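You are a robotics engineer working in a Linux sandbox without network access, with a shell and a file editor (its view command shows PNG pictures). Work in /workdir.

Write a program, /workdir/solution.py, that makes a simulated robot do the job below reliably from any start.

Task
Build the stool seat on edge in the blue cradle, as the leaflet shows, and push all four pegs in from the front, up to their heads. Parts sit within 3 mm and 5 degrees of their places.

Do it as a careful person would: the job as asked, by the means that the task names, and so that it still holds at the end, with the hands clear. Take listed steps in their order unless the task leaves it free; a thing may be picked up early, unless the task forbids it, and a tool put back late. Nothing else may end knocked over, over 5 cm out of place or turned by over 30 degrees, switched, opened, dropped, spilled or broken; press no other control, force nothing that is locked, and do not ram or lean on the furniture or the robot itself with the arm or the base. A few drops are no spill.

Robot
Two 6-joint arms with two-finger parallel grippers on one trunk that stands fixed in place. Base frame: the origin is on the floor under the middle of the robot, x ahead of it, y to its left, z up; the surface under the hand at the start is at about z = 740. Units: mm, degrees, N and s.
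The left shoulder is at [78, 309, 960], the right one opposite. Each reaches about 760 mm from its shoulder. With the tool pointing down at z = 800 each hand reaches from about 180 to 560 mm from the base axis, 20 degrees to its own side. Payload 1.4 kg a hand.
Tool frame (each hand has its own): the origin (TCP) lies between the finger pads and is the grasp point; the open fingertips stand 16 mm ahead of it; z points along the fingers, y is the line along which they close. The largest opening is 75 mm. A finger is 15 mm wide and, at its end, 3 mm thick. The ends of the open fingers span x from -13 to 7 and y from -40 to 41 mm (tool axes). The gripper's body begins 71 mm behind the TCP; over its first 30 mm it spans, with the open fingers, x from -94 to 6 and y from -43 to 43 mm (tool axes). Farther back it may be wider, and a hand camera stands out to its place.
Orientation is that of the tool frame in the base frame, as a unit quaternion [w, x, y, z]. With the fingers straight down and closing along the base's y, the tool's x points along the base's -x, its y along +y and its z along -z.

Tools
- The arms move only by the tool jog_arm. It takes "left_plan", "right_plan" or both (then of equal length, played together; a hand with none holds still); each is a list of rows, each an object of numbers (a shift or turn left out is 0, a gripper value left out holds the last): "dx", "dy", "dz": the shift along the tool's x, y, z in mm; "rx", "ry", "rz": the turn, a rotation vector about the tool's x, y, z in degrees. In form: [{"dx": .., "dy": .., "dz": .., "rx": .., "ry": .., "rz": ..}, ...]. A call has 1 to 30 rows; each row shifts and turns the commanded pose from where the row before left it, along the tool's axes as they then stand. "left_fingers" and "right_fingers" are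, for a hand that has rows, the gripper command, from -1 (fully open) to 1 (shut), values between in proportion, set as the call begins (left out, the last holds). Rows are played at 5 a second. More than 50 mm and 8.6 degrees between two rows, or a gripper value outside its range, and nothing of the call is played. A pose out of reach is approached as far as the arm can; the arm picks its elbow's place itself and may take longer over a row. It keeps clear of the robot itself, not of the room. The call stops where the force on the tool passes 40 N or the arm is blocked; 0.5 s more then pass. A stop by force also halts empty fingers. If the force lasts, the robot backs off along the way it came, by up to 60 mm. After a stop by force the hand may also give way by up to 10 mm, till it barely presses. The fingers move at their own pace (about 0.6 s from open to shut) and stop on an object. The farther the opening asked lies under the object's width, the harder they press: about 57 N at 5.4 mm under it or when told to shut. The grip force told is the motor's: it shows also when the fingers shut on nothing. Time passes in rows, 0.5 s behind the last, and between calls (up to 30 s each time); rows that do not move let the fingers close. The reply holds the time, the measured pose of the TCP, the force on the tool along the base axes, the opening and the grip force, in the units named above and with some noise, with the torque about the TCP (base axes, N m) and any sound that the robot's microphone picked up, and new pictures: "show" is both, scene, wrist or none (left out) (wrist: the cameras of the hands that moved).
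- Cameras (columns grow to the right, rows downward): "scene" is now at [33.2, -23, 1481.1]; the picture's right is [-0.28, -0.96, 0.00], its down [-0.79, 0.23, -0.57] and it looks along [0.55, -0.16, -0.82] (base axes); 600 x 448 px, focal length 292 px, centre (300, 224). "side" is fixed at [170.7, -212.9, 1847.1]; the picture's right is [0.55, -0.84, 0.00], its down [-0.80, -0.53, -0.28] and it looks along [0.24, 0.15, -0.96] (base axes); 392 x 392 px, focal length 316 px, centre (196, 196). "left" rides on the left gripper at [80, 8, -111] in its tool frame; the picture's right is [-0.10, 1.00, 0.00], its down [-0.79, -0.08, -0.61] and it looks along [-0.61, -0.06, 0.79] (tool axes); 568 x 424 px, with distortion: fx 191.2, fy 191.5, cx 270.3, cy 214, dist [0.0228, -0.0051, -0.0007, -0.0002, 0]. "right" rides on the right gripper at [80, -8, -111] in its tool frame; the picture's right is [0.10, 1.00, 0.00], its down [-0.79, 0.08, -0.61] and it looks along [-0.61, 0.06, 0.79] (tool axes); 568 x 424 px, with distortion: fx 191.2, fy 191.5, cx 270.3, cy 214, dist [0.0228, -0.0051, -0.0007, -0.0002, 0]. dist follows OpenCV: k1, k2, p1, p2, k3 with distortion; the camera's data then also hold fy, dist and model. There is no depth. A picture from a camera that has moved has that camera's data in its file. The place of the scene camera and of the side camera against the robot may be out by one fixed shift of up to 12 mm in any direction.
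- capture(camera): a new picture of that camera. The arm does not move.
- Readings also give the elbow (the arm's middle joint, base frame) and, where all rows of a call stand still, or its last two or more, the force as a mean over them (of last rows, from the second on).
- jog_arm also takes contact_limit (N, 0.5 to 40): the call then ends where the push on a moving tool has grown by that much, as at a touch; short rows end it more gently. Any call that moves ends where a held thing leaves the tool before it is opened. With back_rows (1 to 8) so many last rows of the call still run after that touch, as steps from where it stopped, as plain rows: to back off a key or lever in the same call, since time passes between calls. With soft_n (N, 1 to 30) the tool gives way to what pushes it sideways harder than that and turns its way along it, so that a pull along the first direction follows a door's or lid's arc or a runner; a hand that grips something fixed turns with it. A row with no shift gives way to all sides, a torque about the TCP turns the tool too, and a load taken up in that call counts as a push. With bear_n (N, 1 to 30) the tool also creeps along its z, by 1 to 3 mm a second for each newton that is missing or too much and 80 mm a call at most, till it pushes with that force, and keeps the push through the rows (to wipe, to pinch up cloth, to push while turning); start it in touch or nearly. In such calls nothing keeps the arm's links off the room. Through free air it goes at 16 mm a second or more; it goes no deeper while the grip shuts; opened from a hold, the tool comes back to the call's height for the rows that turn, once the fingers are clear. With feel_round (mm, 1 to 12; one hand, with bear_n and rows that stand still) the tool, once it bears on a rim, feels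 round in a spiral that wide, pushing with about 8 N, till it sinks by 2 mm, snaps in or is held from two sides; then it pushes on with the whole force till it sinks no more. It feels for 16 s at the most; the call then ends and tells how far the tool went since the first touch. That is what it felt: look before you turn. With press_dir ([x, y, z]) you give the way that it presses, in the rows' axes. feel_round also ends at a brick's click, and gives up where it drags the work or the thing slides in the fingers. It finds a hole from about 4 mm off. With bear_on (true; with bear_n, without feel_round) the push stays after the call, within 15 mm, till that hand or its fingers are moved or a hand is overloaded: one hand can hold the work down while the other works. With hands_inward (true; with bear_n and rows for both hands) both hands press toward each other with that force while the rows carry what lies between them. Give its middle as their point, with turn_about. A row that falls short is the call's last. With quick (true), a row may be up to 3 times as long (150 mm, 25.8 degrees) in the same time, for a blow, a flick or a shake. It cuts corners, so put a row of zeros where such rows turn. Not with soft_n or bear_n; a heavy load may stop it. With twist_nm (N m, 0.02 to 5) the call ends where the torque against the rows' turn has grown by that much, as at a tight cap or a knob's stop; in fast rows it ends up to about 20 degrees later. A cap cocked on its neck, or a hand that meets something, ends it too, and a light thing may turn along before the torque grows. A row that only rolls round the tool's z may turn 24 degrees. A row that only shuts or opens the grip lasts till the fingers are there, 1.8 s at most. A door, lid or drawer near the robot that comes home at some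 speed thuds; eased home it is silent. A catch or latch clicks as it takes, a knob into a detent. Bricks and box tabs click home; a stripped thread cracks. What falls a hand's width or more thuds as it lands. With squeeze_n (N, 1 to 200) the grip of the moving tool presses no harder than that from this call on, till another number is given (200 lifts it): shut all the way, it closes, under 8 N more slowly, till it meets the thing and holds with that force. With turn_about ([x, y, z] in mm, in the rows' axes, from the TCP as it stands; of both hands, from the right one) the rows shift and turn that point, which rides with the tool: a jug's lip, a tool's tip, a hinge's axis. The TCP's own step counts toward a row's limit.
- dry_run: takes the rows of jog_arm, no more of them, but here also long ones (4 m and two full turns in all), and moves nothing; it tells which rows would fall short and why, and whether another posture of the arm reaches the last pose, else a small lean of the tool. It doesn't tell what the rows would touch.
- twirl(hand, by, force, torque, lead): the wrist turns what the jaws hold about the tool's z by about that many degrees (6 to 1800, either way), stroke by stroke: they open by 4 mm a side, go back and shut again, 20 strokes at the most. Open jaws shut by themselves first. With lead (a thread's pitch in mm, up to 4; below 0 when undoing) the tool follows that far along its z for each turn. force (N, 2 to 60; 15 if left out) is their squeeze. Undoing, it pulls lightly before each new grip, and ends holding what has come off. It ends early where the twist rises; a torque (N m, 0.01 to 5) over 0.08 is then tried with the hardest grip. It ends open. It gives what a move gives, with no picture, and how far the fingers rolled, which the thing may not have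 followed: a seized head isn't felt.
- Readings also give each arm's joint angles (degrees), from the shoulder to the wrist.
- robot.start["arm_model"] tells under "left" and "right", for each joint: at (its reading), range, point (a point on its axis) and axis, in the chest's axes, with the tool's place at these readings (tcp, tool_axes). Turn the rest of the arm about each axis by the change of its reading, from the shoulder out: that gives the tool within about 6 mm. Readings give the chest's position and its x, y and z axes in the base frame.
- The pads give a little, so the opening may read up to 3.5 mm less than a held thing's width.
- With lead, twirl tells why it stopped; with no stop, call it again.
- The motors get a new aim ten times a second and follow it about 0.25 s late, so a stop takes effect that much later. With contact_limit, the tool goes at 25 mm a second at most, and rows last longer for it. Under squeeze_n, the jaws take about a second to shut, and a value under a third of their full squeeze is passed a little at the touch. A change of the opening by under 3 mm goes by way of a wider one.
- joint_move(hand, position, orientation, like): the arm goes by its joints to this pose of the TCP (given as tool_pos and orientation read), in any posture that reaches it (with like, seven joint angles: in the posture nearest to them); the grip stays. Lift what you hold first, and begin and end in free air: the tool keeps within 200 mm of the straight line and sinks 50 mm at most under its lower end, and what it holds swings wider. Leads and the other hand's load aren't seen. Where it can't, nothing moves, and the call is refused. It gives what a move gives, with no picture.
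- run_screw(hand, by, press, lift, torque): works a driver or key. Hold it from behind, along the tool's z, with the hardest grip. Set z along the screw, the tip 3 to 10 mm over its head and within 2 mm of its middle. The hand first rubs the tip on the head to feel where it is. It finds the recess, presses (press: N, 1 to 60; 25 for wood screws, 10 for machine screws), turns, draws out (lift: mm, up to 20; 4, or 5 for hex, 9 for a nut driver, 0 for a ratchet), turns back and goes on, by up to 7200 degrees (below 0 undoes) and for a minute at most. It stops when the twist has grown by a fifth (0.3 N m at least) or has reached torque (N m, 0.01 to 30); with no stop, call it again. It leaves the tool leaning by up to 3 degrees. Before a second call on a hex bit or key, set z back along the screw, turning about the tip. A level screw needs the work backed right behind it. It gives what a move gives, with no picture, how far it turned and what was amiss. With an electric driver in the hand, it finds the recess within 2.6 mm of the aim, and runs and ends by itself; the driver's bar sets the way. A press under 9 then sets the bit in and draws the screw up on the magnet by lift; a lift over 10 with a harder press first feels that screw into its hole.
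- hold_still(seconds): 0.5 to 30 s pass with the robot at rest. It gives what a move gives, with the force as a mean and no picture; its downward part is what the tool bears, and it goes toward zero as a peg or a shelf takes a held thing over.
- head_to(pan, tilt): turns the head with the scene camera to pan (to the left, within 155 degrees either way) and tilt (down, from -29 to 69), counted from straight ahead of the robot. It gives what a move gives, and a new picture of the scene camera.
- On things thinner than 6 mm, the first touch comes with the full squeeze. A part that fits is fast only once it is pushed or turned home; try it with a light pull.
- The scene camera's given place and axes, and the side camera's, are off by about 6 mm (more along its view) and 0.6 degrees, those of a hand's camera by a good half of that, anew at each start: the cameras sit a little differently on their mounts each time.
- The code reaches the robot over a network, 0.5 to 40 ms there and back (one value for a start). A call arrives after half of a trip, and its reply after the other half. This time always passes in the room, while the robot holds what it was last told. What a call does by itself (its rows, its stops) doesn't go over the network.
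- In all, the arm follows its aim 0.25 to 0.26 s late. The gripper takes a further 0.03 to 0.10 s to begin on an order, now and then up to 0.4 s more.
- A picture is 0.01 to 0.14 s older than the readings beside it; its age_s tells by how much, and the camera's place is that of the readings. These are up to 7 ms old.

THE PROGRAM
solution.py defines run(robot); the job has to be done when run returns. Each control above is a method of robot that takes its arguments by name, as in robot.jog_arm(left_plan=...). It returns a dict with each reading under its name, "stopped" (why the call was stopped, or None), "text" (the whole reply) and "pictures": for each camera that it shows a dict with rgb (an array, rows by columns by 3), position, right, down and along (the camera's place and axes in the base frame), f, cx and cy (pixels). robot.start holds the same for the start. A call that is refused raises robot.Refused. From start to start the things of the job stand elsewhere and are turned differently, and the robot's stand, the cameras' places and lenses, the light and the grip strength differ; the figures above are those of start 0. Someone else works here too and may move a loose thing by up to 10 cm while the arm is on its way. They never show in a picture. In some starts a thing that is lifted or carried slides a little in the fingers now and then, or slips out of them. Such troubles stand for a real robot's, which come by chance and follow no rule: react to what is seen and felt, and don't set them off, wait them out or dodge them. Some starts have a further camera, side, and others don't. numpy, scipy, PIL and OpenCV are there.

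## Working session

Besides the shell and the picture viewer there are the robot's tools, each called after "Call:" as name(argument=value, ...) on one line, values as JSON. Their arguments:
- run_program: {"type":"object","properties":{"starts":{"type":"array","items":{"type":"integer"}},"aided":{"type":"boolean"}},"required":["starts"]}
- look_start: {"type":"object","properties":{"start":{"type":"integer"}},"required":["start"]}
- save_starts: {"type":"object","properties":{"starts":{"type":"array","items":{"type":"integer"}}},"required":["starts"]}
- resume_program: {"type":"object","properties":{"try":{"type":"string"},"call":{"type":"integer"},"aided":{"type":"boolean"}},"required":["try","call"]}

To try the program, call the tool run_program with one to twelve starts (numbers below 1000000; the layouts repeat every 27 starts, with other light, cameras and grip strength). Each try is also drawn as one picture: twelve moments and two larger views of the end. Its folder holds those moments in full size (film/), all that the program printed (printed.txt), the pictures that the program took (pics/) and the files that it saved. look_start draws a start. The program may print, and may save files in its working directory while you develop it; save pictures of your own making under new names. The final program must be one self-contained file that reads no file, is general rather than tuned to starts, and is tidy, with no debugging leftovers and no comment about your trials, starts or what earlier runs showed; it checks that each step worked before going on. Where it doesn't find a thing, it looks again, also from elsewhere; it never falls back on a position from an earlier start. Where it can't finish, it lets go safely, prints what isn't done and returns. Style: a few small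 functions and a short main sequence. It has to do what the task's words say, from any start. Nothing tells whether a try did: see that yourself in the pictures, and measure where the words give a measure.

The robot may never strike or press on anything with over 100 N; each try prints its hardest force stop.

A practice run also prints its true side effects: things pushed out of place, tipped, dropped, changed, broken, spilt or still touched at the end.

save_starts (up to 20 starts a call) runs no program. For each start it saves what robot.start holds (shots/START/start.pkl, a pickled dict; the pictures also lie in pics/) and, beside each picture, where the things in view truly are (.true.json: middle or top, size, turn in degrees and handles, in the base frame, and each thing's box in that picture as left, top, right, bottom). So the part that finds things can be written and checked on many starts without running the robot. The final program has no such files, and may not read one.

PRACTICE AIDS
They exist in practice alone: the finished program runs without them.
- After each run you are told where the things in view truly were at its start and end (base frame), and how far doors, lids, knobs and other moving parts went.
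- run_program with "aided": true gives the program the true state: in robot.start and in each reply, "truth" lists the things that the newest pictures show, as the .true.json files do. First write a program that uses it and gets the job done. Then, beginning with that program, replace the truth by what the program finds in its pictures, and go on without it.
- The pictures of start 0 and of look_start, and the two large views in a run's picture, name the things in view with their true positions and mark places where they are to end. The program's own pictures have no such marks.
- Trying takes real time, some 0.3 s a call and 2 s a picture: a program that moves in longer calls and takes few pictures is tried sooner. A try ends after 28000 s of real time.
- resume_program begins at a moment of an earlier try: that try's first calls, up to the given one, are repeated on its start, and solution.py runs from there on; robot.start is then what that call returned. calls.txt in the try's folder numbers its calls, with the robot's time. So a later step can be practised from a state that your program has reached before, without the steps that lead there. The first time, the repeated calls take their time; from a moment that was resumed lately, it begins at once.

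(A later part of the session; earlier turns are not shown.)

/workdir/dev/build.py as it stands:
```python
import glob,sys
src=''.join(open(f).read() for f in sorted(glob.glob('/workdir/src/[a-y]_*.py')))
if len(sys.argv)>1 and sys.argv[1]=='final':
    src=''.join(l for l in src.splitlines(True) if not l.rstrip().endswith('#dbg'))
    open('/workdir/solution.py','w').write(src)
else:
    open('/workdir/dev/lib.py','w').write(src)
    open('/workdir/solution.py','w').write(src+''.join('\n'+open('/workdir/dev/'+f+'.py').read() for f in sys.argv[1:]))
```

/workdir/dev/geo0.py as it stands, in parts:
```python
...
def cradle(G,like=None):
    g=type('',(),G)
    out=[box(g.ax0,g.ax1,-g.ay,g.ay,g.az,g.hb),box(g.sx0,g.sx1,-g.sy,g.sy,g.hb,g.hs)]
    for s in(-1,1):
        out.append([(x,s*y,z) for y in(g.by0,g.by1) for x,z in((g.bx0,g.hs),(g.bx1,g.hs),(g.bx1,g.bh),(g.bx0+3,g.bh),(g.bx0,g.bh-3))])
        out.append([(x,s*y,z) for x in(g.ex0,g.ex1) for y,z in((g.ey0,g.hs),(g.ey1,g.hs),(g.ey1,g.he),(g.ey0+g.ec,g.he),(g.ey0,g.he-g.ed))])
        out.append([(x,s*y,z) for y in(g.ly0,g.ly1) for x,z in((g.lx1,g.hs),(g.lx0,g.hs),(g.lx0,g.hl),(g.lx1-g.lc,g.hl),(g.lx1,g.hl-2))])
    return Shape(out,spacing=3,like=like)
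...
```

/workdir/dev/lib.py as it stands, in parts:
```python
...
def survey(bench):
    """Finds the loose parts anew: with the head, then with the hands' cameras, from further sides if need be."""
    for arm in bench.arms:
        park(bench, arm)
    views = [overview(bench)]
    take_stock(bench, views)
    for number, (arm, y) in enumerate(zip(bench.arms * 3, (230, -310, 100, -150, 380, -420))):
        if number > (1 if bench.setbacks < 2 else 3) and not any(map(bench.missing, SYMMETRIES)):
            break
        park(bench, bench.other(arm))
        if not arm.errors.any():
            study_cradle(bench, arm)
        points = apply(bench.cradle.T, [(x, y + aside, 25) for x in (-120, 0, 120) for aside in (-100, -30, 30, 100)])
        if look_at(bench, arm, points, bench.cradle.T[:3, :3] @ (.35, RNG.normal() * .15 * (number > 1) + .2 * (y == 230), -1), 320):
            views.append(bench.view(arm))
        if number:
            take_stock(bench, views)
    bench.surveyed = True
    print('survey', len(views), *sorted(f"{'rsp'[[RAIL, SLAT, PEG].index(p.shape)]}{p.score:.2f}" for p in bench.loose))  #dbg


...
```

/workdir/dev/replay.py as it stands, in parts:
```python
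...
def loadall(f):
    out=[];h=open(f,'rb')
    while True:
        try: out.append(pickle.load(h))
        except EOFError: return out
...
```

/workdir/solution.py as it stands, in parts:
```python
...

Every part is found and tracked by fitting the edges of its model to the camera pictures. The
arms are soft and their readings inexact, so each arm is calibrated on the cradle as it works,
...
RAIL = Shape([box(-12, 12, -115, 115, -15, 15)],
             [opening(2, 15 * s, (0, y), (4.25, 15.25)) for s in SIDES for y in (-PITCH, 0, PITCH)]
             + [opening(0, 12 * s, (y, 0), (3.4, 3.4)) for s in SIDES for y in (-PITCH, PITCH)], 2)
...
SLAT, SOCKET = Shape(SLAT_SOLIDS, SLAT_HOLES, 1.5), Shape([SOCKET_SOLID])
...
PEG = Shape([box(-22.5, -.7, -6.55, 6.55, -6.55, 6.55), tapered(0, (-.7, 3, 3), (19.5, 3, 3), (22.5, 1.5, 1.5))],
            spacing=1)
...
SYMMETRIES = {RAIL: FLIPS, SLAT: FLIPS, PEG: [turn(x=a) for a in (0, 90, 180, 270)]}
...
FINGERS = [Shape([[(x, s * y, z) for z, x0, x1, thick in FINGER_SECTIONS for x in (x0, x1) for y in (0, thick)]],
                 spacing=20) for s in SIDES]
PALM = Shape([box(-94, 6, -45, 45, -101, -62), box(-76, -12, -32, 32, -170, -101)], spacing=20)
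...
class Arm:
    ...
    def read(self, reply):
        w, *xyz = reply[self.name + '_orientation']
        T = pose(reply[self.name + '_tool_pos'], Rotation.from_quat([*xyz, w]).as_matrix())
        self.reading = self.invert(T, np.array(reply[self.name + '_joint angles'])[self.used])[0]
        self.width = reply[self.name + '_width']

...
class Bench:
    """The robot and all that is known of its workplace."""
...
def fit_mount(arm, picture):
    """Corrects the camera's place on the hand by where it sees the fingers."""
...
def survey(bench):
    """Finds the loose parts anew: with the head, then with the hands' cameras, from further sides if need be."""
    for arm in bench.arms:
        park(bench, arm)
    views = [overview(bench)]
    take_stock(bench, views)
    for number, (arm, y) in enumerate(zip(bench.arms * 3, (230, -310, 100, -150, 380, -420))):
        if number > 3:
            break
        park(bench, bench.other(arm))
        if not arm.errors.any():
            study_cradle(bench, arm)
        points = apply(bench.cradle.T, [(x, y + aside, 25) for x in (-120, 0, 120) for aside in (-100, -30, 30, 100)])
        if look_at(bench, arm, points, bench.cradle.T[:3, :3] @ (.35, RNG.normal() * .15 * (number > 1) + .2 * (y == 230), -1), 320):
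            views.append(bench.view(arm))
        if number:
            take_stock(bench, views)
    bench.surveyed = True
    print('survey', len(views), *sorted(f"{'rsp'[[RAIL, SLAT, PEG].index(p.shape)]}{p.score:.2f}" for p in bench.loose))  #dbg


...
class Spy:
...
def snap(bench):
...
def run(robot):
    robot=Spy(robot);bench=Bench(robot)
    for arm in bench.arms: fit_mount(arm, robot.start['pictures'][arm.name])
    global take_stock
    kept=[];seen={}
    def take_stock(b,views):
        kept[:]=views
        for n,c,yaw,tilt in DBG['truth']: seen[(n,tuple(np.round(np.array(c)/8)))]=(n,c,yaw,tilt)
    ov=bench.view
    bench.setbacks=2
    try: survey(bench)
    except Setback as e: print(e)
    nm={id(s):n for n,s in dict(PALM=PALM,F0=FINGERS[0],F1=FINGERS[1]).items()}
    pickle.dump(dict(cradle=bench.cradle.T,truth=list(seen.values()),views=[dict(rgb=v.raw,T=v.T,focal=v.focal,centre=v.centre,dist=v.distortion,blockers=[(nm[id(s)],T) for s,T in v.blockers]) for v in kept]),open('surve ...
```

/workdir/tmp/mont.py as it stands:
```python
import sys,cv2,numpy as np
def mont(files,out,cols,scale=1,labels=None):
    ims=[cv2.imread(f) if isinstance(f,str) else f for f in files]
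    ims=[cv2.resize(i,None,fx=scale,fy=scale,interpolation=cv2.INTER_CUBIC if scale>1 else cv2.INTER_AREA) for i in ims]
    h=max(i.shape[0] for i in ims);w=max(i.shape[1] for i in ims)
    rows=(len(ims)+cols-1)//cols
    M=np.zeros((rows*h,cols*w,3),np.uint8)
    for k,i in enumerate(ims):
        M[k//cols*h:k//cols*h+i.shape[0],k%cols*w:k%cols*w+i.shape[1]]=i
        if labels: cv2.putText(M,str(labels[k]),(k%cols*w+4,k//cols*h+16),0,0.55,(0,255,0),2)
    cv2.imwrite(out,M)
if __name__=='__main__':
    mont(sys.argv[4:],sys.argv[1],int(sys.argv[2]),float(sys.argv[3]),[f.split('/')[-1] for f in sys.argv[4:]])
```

Call:
run_program(starts=[27,28,29,30,31,32,33,34,35,36,37,38], aided=true)

```text
start 27: the program ran to its end; ended at 96 s after 30 calls; force stops 0; side effects: none; picture: runs/030_start27/film.png
truly, at the start (base frame, mm): seat slat middle [456.0, 206.0, 859.0], turned -95.0 degrees; seat slat middle [535.0, 198.0, 859.0], turned -95.0 degrees; seat slat middle [615.0, 191.0, 859.0], turned -95.0 degrees; mortised rail middle [489.0, -402.0, 764.0], turned 7.0 degrees; square peg middle [476.0, 93.0, 756.0], turned -95.0 degrees; square peg middle [431.0, -338.0, 756.0], turned -83.0 degrees; mortised rail middle [477.0, -496.0, 764.0], turned 17.0 degrees; square peg middle [575.0, 84.0, 756.0], turned -95.0 degrees; square peg middle [531.0, -327.0, 756.0], turned -83.0 degrees; seat cradle middle [507.0, -120.0, 770.0], turned -90.0 degrees; parts board middle [488.0, -397.0, 744.0], turned -83.0 degrees; parts board middle [531.0, 153.0, 759.0], turned -95.0 degrees
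truly, at the end (base frame, mm): seat slat middle [456.0, 205.0, 859.0], turned -95.0 degrees; seat slat middle [535.0, 198.0, 859.0], turned -95.0 degrees; seat slat middle [615.0, 190.0, 859.0], turned -95.0 degrees; mortised rail middle [489.0, -402.0, 764.0], turned 7.0 degrees; square peg middle [476.0, 93.0, 756.0], turned -95.0 degrees; square peg middle [431.0, -338.0, 756.0], turned -83.0 degrees; mortised rail middle [477.0, -496.0, 764.0], turned 17.0 degrees; square peg middle [575.0, 84.0, 756.0], turned -95.0 degrees; square peg middle [531.0, -327.0, 756.0], turned -83.0 degrees; parts board middle [488.0, -397.0, 744.0], turned -83.0 degrees; seat cradle middle [507.0, -120.0, 770.0], turned -90.0 degrees; seat leaflet middle [800.0, -94.0, 873.0], turned -90.0 degrees
survey 5

start 28: the program ran to its end; ended at 92 s after 29 calls; force stops 0; side effects: none; picture: runs/030_start28/film.png
truly, at the start (base frame, mm): seat slat middle [431.0, 316.0, 859.0], turned -83.0 degrees; seat slat middle [511.0, 326.0, 859.0], turned -83.0 degrees; seat slat middle [590.0, 335.0, 859.0], turned -83.0 degrees; mortised rail middle [481.0, -316.0, 764.0], turned -13.0 degrees; square peg middle [474.0, 211.0, 756.0], turned -83.0 degrees; square peg middle [448.0, -237.0, 756.0], turned -103.0 degrees; mortised rail middle [514.0, -384.0, 764.0], turned -22.0 degrees; square peg middle [573.0, 222.0, 756.0], turned -83.0 degrees; square peg middle [546.0, -258.0, 756.0], turned -103.0 degrees; seat cradle middle [507.0, -20.0, 770.0], turned -90.0 degrees; parts board middle [482.0, -311.0, 744.0], turned -103.0 degrees; parts board middle [516.0, 281.0, 759.0], turned -83.0 degrees
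truly, at the end (base frame, mm): seat slat middle [419.0, 358.0, 859.0], turned -96.0 degrees; seat slat middle [499.0, 352.0, 859.0], turned -94.0 degrees; seat slat middle [578.0, 347.0, 859.0], turned -94.0 degrees; mortised rail middle [481.0, -316.0, 764.0], turned -13.0 degrees; square peg middle [443.0, 246.0, 756.0], turned -93.0 degrees; square peg middle [448.0, -237.0, 756.0], turned -103.0 degrees; mortised rail middle [514.0, -384.0, 764.0], turned -22.0 degrees; square peg middle [542.0, 240.0, 756.0], turned -94.0 degrees; square peg middle [546.0, -258.0, 756.0], turned -103.0 degrees; seat cradle middle [507.0, -20.0, 770.0], turned -90.0 degrees; parts board middle [482.0, -311.0, 744.0], turned -103.0 degrees; seat leaflet middle [788.0, -52.0, 873.0], turned -93.0 degrees; parts board middle [496.0, 308.0, 759.0], turned -94.0 degrees
survey 5

start 29: the program ran to its end; ended at 93 s after 29 calls; force stops 0; side effects: none; picture: runs/030_start29/film.png
truly, at the start (base frame, mm): seat slat middle [420.0, 247.0, 859.0], turned -91.0 degrees; seat slat middle [500.0, 246.0, 859.0], turned -91.0 degrees; seat slat middle [580.0, 245.0, 859.0], turned -91.0 degrees; mortised rail middle [367.0, -116.0, 755.0], turned 103.0 degrees; square peg middle [449.0, 136.0, 756.0], turned -91.0 degrees; square peg middle [472.0, -328.0, 756.0], turned -87.0 degrees; mortised rail middle [469.0, -506.0, 762.0], turned -168.0 degrees; square peg middle [549.0, 135.0, 756.0], turned -91.0 degrees; square peg middle [572.0, -324.0, 756.0], turned -87.0 degrees; seat cradle middle [507.0, -120.0, 770.0], turned -90.0 degrees; parts board middle [524.0, -391.0, 744.0], turned -87.0 degrees; parts board middle [500.0, 201.0, 759.0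], turned -91.0 degrees
truly, at the end (base frame, mm): seat slat middle [403.0, 347.0, 859.0], turned -113.0 degrees; seat slat middle [476.0, 316.0, 859.0], turned -112.0 degrees; seat slat middle [550.0, 284.0, 859.0], turned -113.0 degrees; mortised rail middle [367.0, -116.0, 755.0], turned 103.0 degrees; square peg middle [389.0, 232.0, 756.0], turned -111.0 degrees; square peg middle [472.0, -328.0, 756.0], turned -87.0 degrees; mortised rail middle [469.0, -506.0, 762.0], turned -168.0 degrees; square peg middle [481.0, 195.0, 756.0], turned -113.0 degrees; square peg middle [572.0, -324.0, 756.0], turned -87.0 degrees; parts board middle [524.0, -391.0, 744.0], turned -87.0 degrees; seat cradle middle [507.0, -120.0, 770.0], turned -90.0 degrees; parts board middle [459.0, 274.0, 759.0], turned -113.0 degrees; seat leaflet middle [780.0, -98.0, 873.0], turned -91.0 degrees
survey 5

start 30: the program ran to its end; ended at 89 s after 26 calls; force stops 0; side effects: none; picture: runs/030_start30/film.png
truly, at the start (base frame, mm): seat slat middle [512.0, -15.0, 859.0], turned -135.0 degrees; seat slat middle [569.0, -72.0, 859.0], turned -135.0 degrees; seat slat middle [625.0, -128.0, 859.0], turned -135.0 degrees; mortised rail middle [116.0, -720.0, 755.0], turned -52.0 degrees; square peg middle [456.0, -114.0, 756.0], turned -135.0 degrees; square peg middle [199.0, -451.0, 756.0], turned -133.0 degrees; mortised rail middle [355.0, -548.0, 764.0], turned -120.0 degrees; square peg middle [527.0, -185.0, 756.0], turned -135.0 degrees; square peg middle [272.0, -518.0, 756.0], turned -133.0 degrees; seat cradle middle [380.0, -337.0, 770.0], turned -135.0 degrees; parts board middle [191.0, -532.0, 744.0], turned -133.0 degrees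; seat leaflet middle [585.0, -542.0, 873.0], turned -135.0 degrees
truly, at the end (base frame, mm): seat slat middle [533.0, 15.0, 859.0], turned -145.0 degrees; seat slat middle [580.0, -50.0, 859.0], turned -144.0 degrees; seat slat middle [627.0, -114.0, 859.0], turned -144.0 degrees; mortised rail middle [116.0, -720.0, 755.0], turned -52.0 degrees; square peg middle [462.0, -74.0, 756.0], turned -143.0 degrees; square peg middle [199.0, -451.0, 756.0], turned -133.0 degrees; mortised rail middle [355.0, -548.0, 764.0], turned -120.0 degrees; square peg middle [521.0, -155.0, 756.0], turned -144.0 degrees; square peg middle [272.0, -518.0, 756.0], turned -133.0 degrees; parts board middle [191.0, -532.0, 744.0], turned -133.0 degrees; seat cradle middle [380.0, -337.0, 770.0], turned -135.0 degrees; seat leaflet middle [585.0, -542.0, 873.0], turned -135.0 degrees
survey 5

start 31: the program ran to its end; ended at 94 s after 30 calls; force stops 0; side effects: none; picture: runs/030_start31/film.png
truly, at the start (base frame, mm): seat slat middle [397.0, 434.0, 859.0], turned -85.0 degrees; seat slat middle [476.0, 441.0, 859.0], turned -85.0 degrees; seat slat middle [556.0, 448.0, 859.0], turned -85.0 degrees; mortised rail middle [524.0, -208.0, 764.0], turned -3.0 degrees; square peg middle [437.0, 327.0, 756.0], turned -85.0 degrees; square peg middle [478.0, -135.0, 756.0], turned -93.0 degrees; mortised rail middle [498.0, -316.0, 762.0], turned -12.0 degrees; square peg middle [536.0, 336.0, 756.0], turned -85.0 degrees; square peg middle [578.0, -141.0, 756.0], turned -93.0 degrees; parts board middle [480.0, 396.0, 759.0], turned -85.0 degrees; parts board middle [524.0, -203.0, 744.0], turned -93.0 degrees
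truly, at the end (base frame, mm): seat slat middle [397.0, 434.0, 859.0], turned -86.0 degrees; seat slat middle [476.0, 441.0, 859.0], turned -85.0 degrees; seat slat middle [556.0, 448.0, 859.0], turned -85.0 degrees; mortised rail middle [524.0, -208.0, 764.0], turned -3.0 degrees; square peg middle [437.0, 327.0, 756.0], turned -85.0 degrees; square peg middle [478.0, -135.0, 756.0], turned -93.0 degrees; mortised rail middle [498.0, -316.0, 762.0], turned -12.0 degrees; square peg middle [536.0, 336.0, 756.0], turned -85.0 degrees; square peg middle [578.0, -141.0, 756.0], turned -93.0 degrees; parts board middle [524.0, -203.0, 744.0], turned -93.0 degrees; seat cradle middle [507.0, 80.0, 770.0], turned -90.0 degrees; parts board middle [480.0, 396.0, 759.0], turned -85.0 degrees; seat leaflet middle [779.0, 90.0, 873.0], turned -90.0 degrees
survey 5

start 32: the program ran to its end; ended at 94 s after 30 calls; force stops 0; side effects: none; picture: runs/030_start32/film.png
truly, at the start (base frame, mm): seat slat middle [424.0, 204.0, 859.0], turned -94.0 degrees; seat slat middle [504.0, 197.0, 859.0], turned -94.0 degrees; seat slat middle [583.0, 191.0, 859.0], turned -94.0 degrees; mortised rail middle [489.0, -429.0, 764.0], turned -10.0 degrees; square peg middle [446.0, 92.0, 756.0], turned -94.0 degrees; square peg middle [453.0, -351.0, 756.0], turned -100.0 degrees; mortised rail middle [524.0, -508.0, 764.0], turned 176.0 degrees; square peg middle [545.0, 84.0, 756.0], turned -94.0 degrees; square peg middle [551.0, -369.0, 756.0], turned -100.0 degrees; seat cradle middle [507.0, -120.0, 770.0], turned -90.0 degrees; parts board middle [490.0, -424.0, 744.0], turned -100.0 degrees; parts board middle [500.0, 153.0, 759.0], turned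 -94.0 degrees
truly, at the end (base frame, mm): seat slat middle [421.0, 250.0, 859.0], turned -106.0 degrees; seat slat middle [498.0, 228.0, 859.0], turned -106.0 degrees; seat slat middle [574.0, 206.0, 859.0], turned -106.0 degrees; mortised rail middle [489.0, -429.0, 764.0], turned -10.0 degrees; square peg middle [421.0, 135.0, 756.0], turned -105.0 degrees; square peg middle [453.0, -351.0, 756.0], turned -100.0 degrees; mortised rail middle [524.0, -508.0, 764.0], turned 176.0 degrees; square peg middle [516.0, 109.0, 756.0], turned -106.0 degrees; square peg middle [551.0, -369.0, 756.0], turned -100.0 degrees; parts board middle [490.0, -424.0, 744.0], turned -100.0 degrees; seat cradle middle [507.0, -120.0, 770.0], turned -90.0 degrees; seat leaflet middle [789.0, -137.0, 873.0], turned -87.0 degrees; parts board middle [486.0, 185.0, 759.0], turned -106.0 degrees
survey 5

start 33: the program ran to its end; ended at 87 s after 28 calls; force stops 0; side effects: none; picture: runs/030_start33/film.png
truly, at the start (base frame, mm): seat slat middle [408.0, 326.0, 859.0], turned -82.0 degrees; seat slat middle [487.0, 337.0, 859.0], turned -82.0 degrees; seat slat middle [566.0, 348.0, 859.0], turned -82.0 degrees; mortised rail middle [507.0, -307.0, 764.0], turned 10.0 degrees; square peg middle [453.0, 221.0, 756.0], turned -82.0 degrees; square peg middle [447.0, -247.0, 756.0], turned -80.0 degrees; mortised rail middle [463.0, -438.0, 762.0], turned -25.0 degrees; square peg middle [552.0, 235.0, 756.0], turned -82.0 degrees; square peg middle [546.0, -230.0, 756.0], turned -80.0 degrees; parts board middle [507.0, -302.0, 744.0], turned -80.0 degrees; parts board middle [493.0, 292.0, 759.0], turned -82.0 degrees
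truly, at the end (base frame, mm): seat slat middle [407.0, 326.0, 859.0], turned -82.0 degrees; seat slat middle [487.0, 337.0, 859.0], turned -82.0 degrees; seat slat middle [566.0, 348.0, 859.0], turned -82.0 degrees; mortised rail middle [507.0, -307.0, 764.0], turned 10.0 degrees; square peg middle [453.0, 222.0, 756.0], turned -82.0 degrees; square peg middle [447.0, -247.0, 756.0], turned -80.0 degrees; mortised rail middle [463.0, -438.0, 762.0], turned -25.0 degrees; square peg middle [552.0, 235.0, 756.0], turned -82.0 degrees; square peg middle [546.0, -230.0, 756.0], turned -80.0 degrees; parts board middle [507.0, -302.0, 744.0], turned -80.0 degrees; seat cradle middle [507.0, -20.0, 770.0], turned -90.0 degrees; parts board middle [493.0, 293.0, 759.0], turned -82.0 degrees; seat leaflet middle [772.0, -61.0, 873.0], turned -90.0 degrees
survey 5

start 34: the program ran to its end; ended at 89 s after 28 calls; force stops 0; side effects: none; picture: runs/030_start34/film.png
truly, at the start (base frame, mm): seat slat middle [405.0, 293.0, 859.0], turned -89.0 degrees; seat slat middle [485.0, 294.0, 859.0], turned -89.0 degrees; seat slat middle [565.0, 295.0, 859.0], turned -89.0 degrees; mortised rail middle [491.0, -450.0, 755.0], turned 175.0 degrees; square peg middle [437.0, 184.0, 756.0], turned -89.0 degrees; square peg middle [435.0, -219.0, 756.0], turned -89.0 degrees; mortised rail middle [566.0, -349.0, 764.0], turned -168.0 degrees; square peg middle [537.0, 185.0, 756.0], turned -89.0 degrees; square peg middle [535.0, -218.0, 756.0], turned -89.0 degrees; parts board middle [486.0, -284.0, 744.0], turned -89.0 degrees; parts board middle [486.0, 249.0, 759.0], turned -89.0 degrees
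truly, at the end (base frame, mm): seat slat middle [338.0, 433.0, 859.0], turned -119.0 degrees; seat slat middle [409.0, 396.0, 859.0], turned -118.0 degrees; seat slat middle [479.0, 359.0, 859.0], turned -118.0 degrees; mortised rail middle [491.0, -450.0, 755.0], turned 175.0 degrees; square peg middle [314.0, 321.0, 756.0], turned -117.0 degrees; square peg middle [435.0, -219.0, 756.0], turned -89.0 degrees; mortised rail middle [566.0, -349.0, 764.0], turned -168.0 degrees; square peg middle [402.0, 275.0, 756.0], turned -118.0 degrees; square peg middle [535.0, -218.0, 756.0], turned -89.0 degrees; parts board middle [486.0, -284.0, 744.0], turned -89.0 degrees; seat cradle middle [507.0, -22.0, 770.0], turned -90.0 degrees; parts board middle [388.0, 357.0, 759.0], turned -118.0 degrees
survey 5

start 35: the program ran to its end; ended at 86 s after 28 calls; force stops 0; side effects: none; picture: runs/030_start35/film.png
truly, at the start (base frame, mm): seat slat middle [452.0, 339.0, 859.0], turned -91.0 degrees; seat slat middle [532.0, 337.0, 859.0], turned -91.0 degrees; seat slat middle [612.0, 335.0, 859.0], turned -91.0 degrees; mortised rail middle [517.0, -303.0, 764.0], turned -3.0 degrees; square peg middle [479.0, 228.0, 756.0], turned -91.0 degrees; square peg middle [472.0, -230.0, 756.0], turned -93.0 degrees; mortised rail middle [470.0, -407.0, 763.0], turned 153.0 degrees; square peg middle [579.0, 226.0, 756.0], turned -91.0 degrees; square peg middle [572.0, -236.0, 756.0], turned -93.0 degrees; parts board middle [518.0, -298.0, 744.0], turned -93.0 degrees; parts board middle [530.0, 292.0, 759.0], turned -91.0 degrees
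truly, at the end (base frame, mm): seat slat middle [445.0, 371.0, 859.0], turned -99.0 degrees; seat slat middle [524.0, 358.0, 859.0], turned -99.0 degrees; seat slat middle [603.0, 345.0, 859.0], turned -99.0 degrees; mortised rail middle [517.0, -303.0, 764.0], turned -3.0 degrees; square peg middle [457.0, 258.0, 756.0], turned -99.0 degrees; square peg middle [472.0, -230.0, 756.0], turned -93.0 degrees; mortised rail middle [470.0, -407.0, 763.0], turned 153.0 degrees; square peg middle [556.0, 242.0, 756.0], turned -99.0 degrees; square peg middle [572.0, -236.0, 756.0], turned -93.0 degrees; seat cradle middle [507.0, -20.0, 770.0], turned -90.0 degrees; parts board middle [518.0, -298.0, 744.0], turned -93.0 degrees; parts board middle [517.0, 314.0, 759.0], turned -99.0 degrees; seat leaflet middle [792.0, -58.0, 873.0], turned -87.0 degrees
survey 5

start 36: the program ran to its end; ended at 88 s after 28 calls; force stops 0; side effects: none; picture: runs/030_start36/film.png
truly, at the start (base frame, mm): seat slat middle [460.0, 286.0, 859.0], turned -95.0 degrees; seat slat middle [540.0, 279.0, 859.0], turned -95.0 degrees; seat slat middle [619.0, 273.0, 859.0], turned -95.0 degrees; mortised rail middle [507.0, -342.0, 764.0], turned 0.0 degrees; square peg middle [481.0, 174.0, 756.0], turned -95.0 degrees; square peg middle [458.0, -272.0, 756.0], turned -90.0 degrees; mortised rail middle [507.0, -410.0, 764.0], turned 0.0 degrees; square peg middle [580.0, 165.0, 756.0], turned -95.0 degrees; square peg middle [558.0, -272.0, 756.0], turned -90.0 degrees; parts board middle [507.0, -337.0, 744.0], turned -90.0 degrees; parts board middle [536.0, 235.0, 759.0], turned -95.0 degrees
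truly, at the end (base frame, mm): seat slat middle [460.0, 286.0, 859.0], turned -96.0 degrees; seat slat middle [540.0, 279.0, 859.0], turned -95.0 degrees; seat slat middle [619.0, 273.0, 859.0], turned -95.0 degrees; mortised rail middle [507.0, -342.0, 764.0], turned 0.0 degrees; square peg middle [481.0, 174.0, 756.0], turned -95.0 degrees; square peg middle [458.0, -272.0, 756.0], turned -90.0 degrees; mortised rail middle [507.0, -410.0, 764.0], turned 0.0 degrees; square peg middle [580.0, 165.0, 756.0], turned -95.0 degrees; square peg middle [558.0, -272.0, 756.0], turned -90.0 degrees; parts board middle [507.0, -337.0, 744.0], turned -90.0 degrees; seat cradle middle [557.0, -70.0, 770.0], turned -90.0 degrees; parts board middle [536.0, 235.0, 759.0], turned -95.0 degrees; seat leaflet middle [816.0, 10.0, 873.0], turned -92.0 degrees
survey 5

start 37: the program ran to its end; ended at 90 s after 28 calls; force stops 0; side effects: none; picture: runs/030_start37/film.png
truly, at the start (base frame, mm): seat slat middle [437.0, 259.0, 859.0], turned -85.0 degrees; seat slat middle [517.0, 267.0, 859.0], turned -85.0 degrees; seat slat middle [596.0, 274.0, 859.0], turned -85.0 degrees; mortised rail middle [529.0, -359.0, 764.0], turned 7.0 degrees; square peg middle [478.0, 153.0, 756.0], turned -85.0 degrees; square peg middle [471.0, -296.0, 756.0], turned -83.0 degrees; mortised rail middle [524.0, -484.0, 762.0], turned 36.0 degrees; square peg middle [577.0, 162.0, 756.0], turned -85.0 degrees; square peg middle [570.0, -284.0, 756.0], turned -83.0 degrees; parts board middle [528.0, -354.0, 744.0], turned -83.0 degrees; parts board middle [521.0, 222.0, 759.0], turned -85.0 degrees
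truly, at the end (base frame, mm): seat slat middle [456.0, 314.0, 859.0], turned -111.0 degrees; seat slat middle [530.0, 285.0, 859.0], turned -112.0 degrees; seat slat middle [604.0, 255.0, 859.0], turned -112.0 degrees; mortised rail middle [529.0, -359.0, 764.0], turned 7.0 degrees; square peg middle [439.0, 181.0, 756.0], turned -117.0 degrees; square peg middle [471.0, -296.0, 756.0], turned -83.0 degrees; mortised rail middle [524.0, -484.0, 762.0], turned 36.0 degrees; square peg middle [529.0, 135.0, 756.0], turned -122.0 degrees; square peg middle [570.0, -284.0, 756.0], turned -83.0 degrees; parts board middle [528.0, -354.0, 744.0], turned -83.0 degrees; seat cradle middle [560.0, -82.0, 770.0], turned -88.0 degrees; seat leaflet middle [796.0, 16.0, 873.0], turned -86.0 degrees; parts board middle [514.0, 243.0, 759.0], turned -112.0 degrees
survey 5

start 38: the program ran to its end; ended at 97 s after 30 calls; force stops 0; side effects: none; picture: runs/030_start38/film.png
truly, at the start (base frame, mm): seat slat middle [415.0, 395.0, 859.0], turned -95.0 degrees; seat slat middle [495.0, 387.0, 859.0], turned -95.0 degrees; seat slat middle [574.0, 380.0, 859.0], turned -95.0 degrees; mortised rail middle [445.0, -253.0, 764.0], turned -7.0 degrees; square peg middle [435.0, 282.0, 756.0], turned -95.0 degrees; square peg middle [464.0, -194.0, 756.0], turned -92.0 degrees; mortised rail middle [499.0, -354.0, 764.0], turned -169.0 degrees; square peg middle [535.0, 273.0, 756.0], turned -95.0 degrees; square peg middle [564.0, -197.0, 756.0], turned -92.0 degrees; parts board middle [490.0, 342.0, 759.0], turned -95.0 degrees; seat cradle middle [507.0, 30.0, 770.0], turned -90.0 degrees; parts board middle [512.0, -261.0, 744.0], turned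 -92.0 degrees
truly, at the end (base frame, mm): seat slat middle [459.0, 322.0, 859.0], turned -88.0 degrees; seat slat middle [538.0, 325.0, 859.0], turned -87.0 degrees; seat slat middle [618.0, 329.0, 859.0], turned -87.0 degrees; mortised rail middle [445.0, -253.0, 764.0], turned -7.0 degrees; square peg middle [495.0, 211.0, 756.0], turned -87.0 degrees; square peg middle [464.0, -194.0, 756.0], turned -92.0 degrees; mortised rail middle [499.0, -354.0, 764.0], turned -169.0 degrees; square peg middle [594.0, 217.0, 756.0], turned -87.0 degrees; square peg middle [564.0, -197.0, 756.0], turned -92.0 degrees; parts board middle [512.0, -261.0, 744.0], turned -92.0 degrees; seat cradle middle [507.0, 30.0, 770.0], turned -90.0 degrees; parts board middle [541.0, 280.0, 759.0], turned -87.0 degrees
survey 5
```

```bash
cd /workdir; export OMP_NUM_THREADS=1 OPENBLAS_NUM_THREADS=1; cat > tmp/moves.py <<'E'
import sys,glob;sys.path[:0]=['/workdir/dev','/workdir/tmp']
from replay import loadall
import numpy as np
for run in sys.argv[1:]:
  for d in sorted(glob.glob(f'/workdir/runs/{run}*')):
    try: R=loadall(d+'/views.pkl')
    except Exception: continue
    last=None;out=[]
    for r in R:
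        b=[(np.array(c),y) for n,c,y,t in r.get('truth') or [] if 'board' in n and c[2]>752]
        if b:
            if last is not None and np.linalg.norm(b[0][0]-last[0][0])>4: out.append(f"v{last[1]}->{r['n']}({r.get('arm','h')[0]}) {(b[0][0]-last[0][0])[:2].round()} {b[0][1]-last[0][1]:.0f}deg")
            last=(b[0],r['n'])
    print(d.split('/')[-1],*out)
E
python3 tmp/moves.py 022 023 024 025 027 028 029 030
```

```text
022_start0
024_start0
024_start1
024_start15
024_start2 v32->33(r) [-3. 60.] 16deg v46->47(r) [ 72. -99.] 3deg
024_start20 v63->64(l) [  5. -12.] -3deg
024_start4
024_start6
024_start9 v28->29(l) [ 12. -17.] 3deg
029_start1
029_start15
029_start6
029_start9
030_start27
030_start28 v5->6(r) [-20.  27.] -11deg
030_start29 v5->6(r) [-41.  73.] -22deg
030_start30 v4->5(r) [ 6. 24.] -8deg
030_start31
030_start32 v5->6(r) [-14.  32.] -12deg
030_start33
030_start34 v5->6(r) [-102.  133.] -28deg
030_start35 v11->12(r) [-13.  22.] -8deg
030_start36
030_start37 v9->11(l) [  3. -10.] 2deg v11->12(r) [-36.  74.] -27deg
030_start38
```

```bash
cd /workdir; cat > dev/xs.py <<'E'

def run(robot):
    robot=Spy(robot);bench=Bench(robot)
    for arm in bench.arms: fit_mount(arm, robot.start['pictures'][arm.name])
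    global take_stock
    kept=[];seen={};real=take_stock
    def take_stock(b,views):
        kept[:]=views
        real(b,views)
        print(len(views),''.join(sorted('rsp'[[RAIL, SLAT, PEG].index(p.shape)] for p in b.loose)),end='; ')
    try: survey(bench)
    except Setback as e: print(e)
    nm={id(s):n for n,s in dict(PALM=PALM,F0=FINGERS[0],F1=FINGERS[1]).items()}
    pickle.dump(dict(cradle=bench.cradle.T,views=[dict(rgb=v.raw,T=v.T,focal=v.focal,centre=v.centre,dist=v.distortion,blockers=[(nm[id(s)],T) for s,T in v.blockers]) for v in kept]),open('survey.pkl','wb'))
    snap(bench)
E
python3 dev/build.py dbg xs; python3 - <<'E'
s=open('/workdir/solution.py').read()
s=s.replace("if number > (1 if bench.setbacks < 2 else 3) and not any(map(bench.missing, SYMMETRIES)):","if number > 3:")
open('/workdir/solution.py','w').write(s)
E
```

```text
(no output)
```

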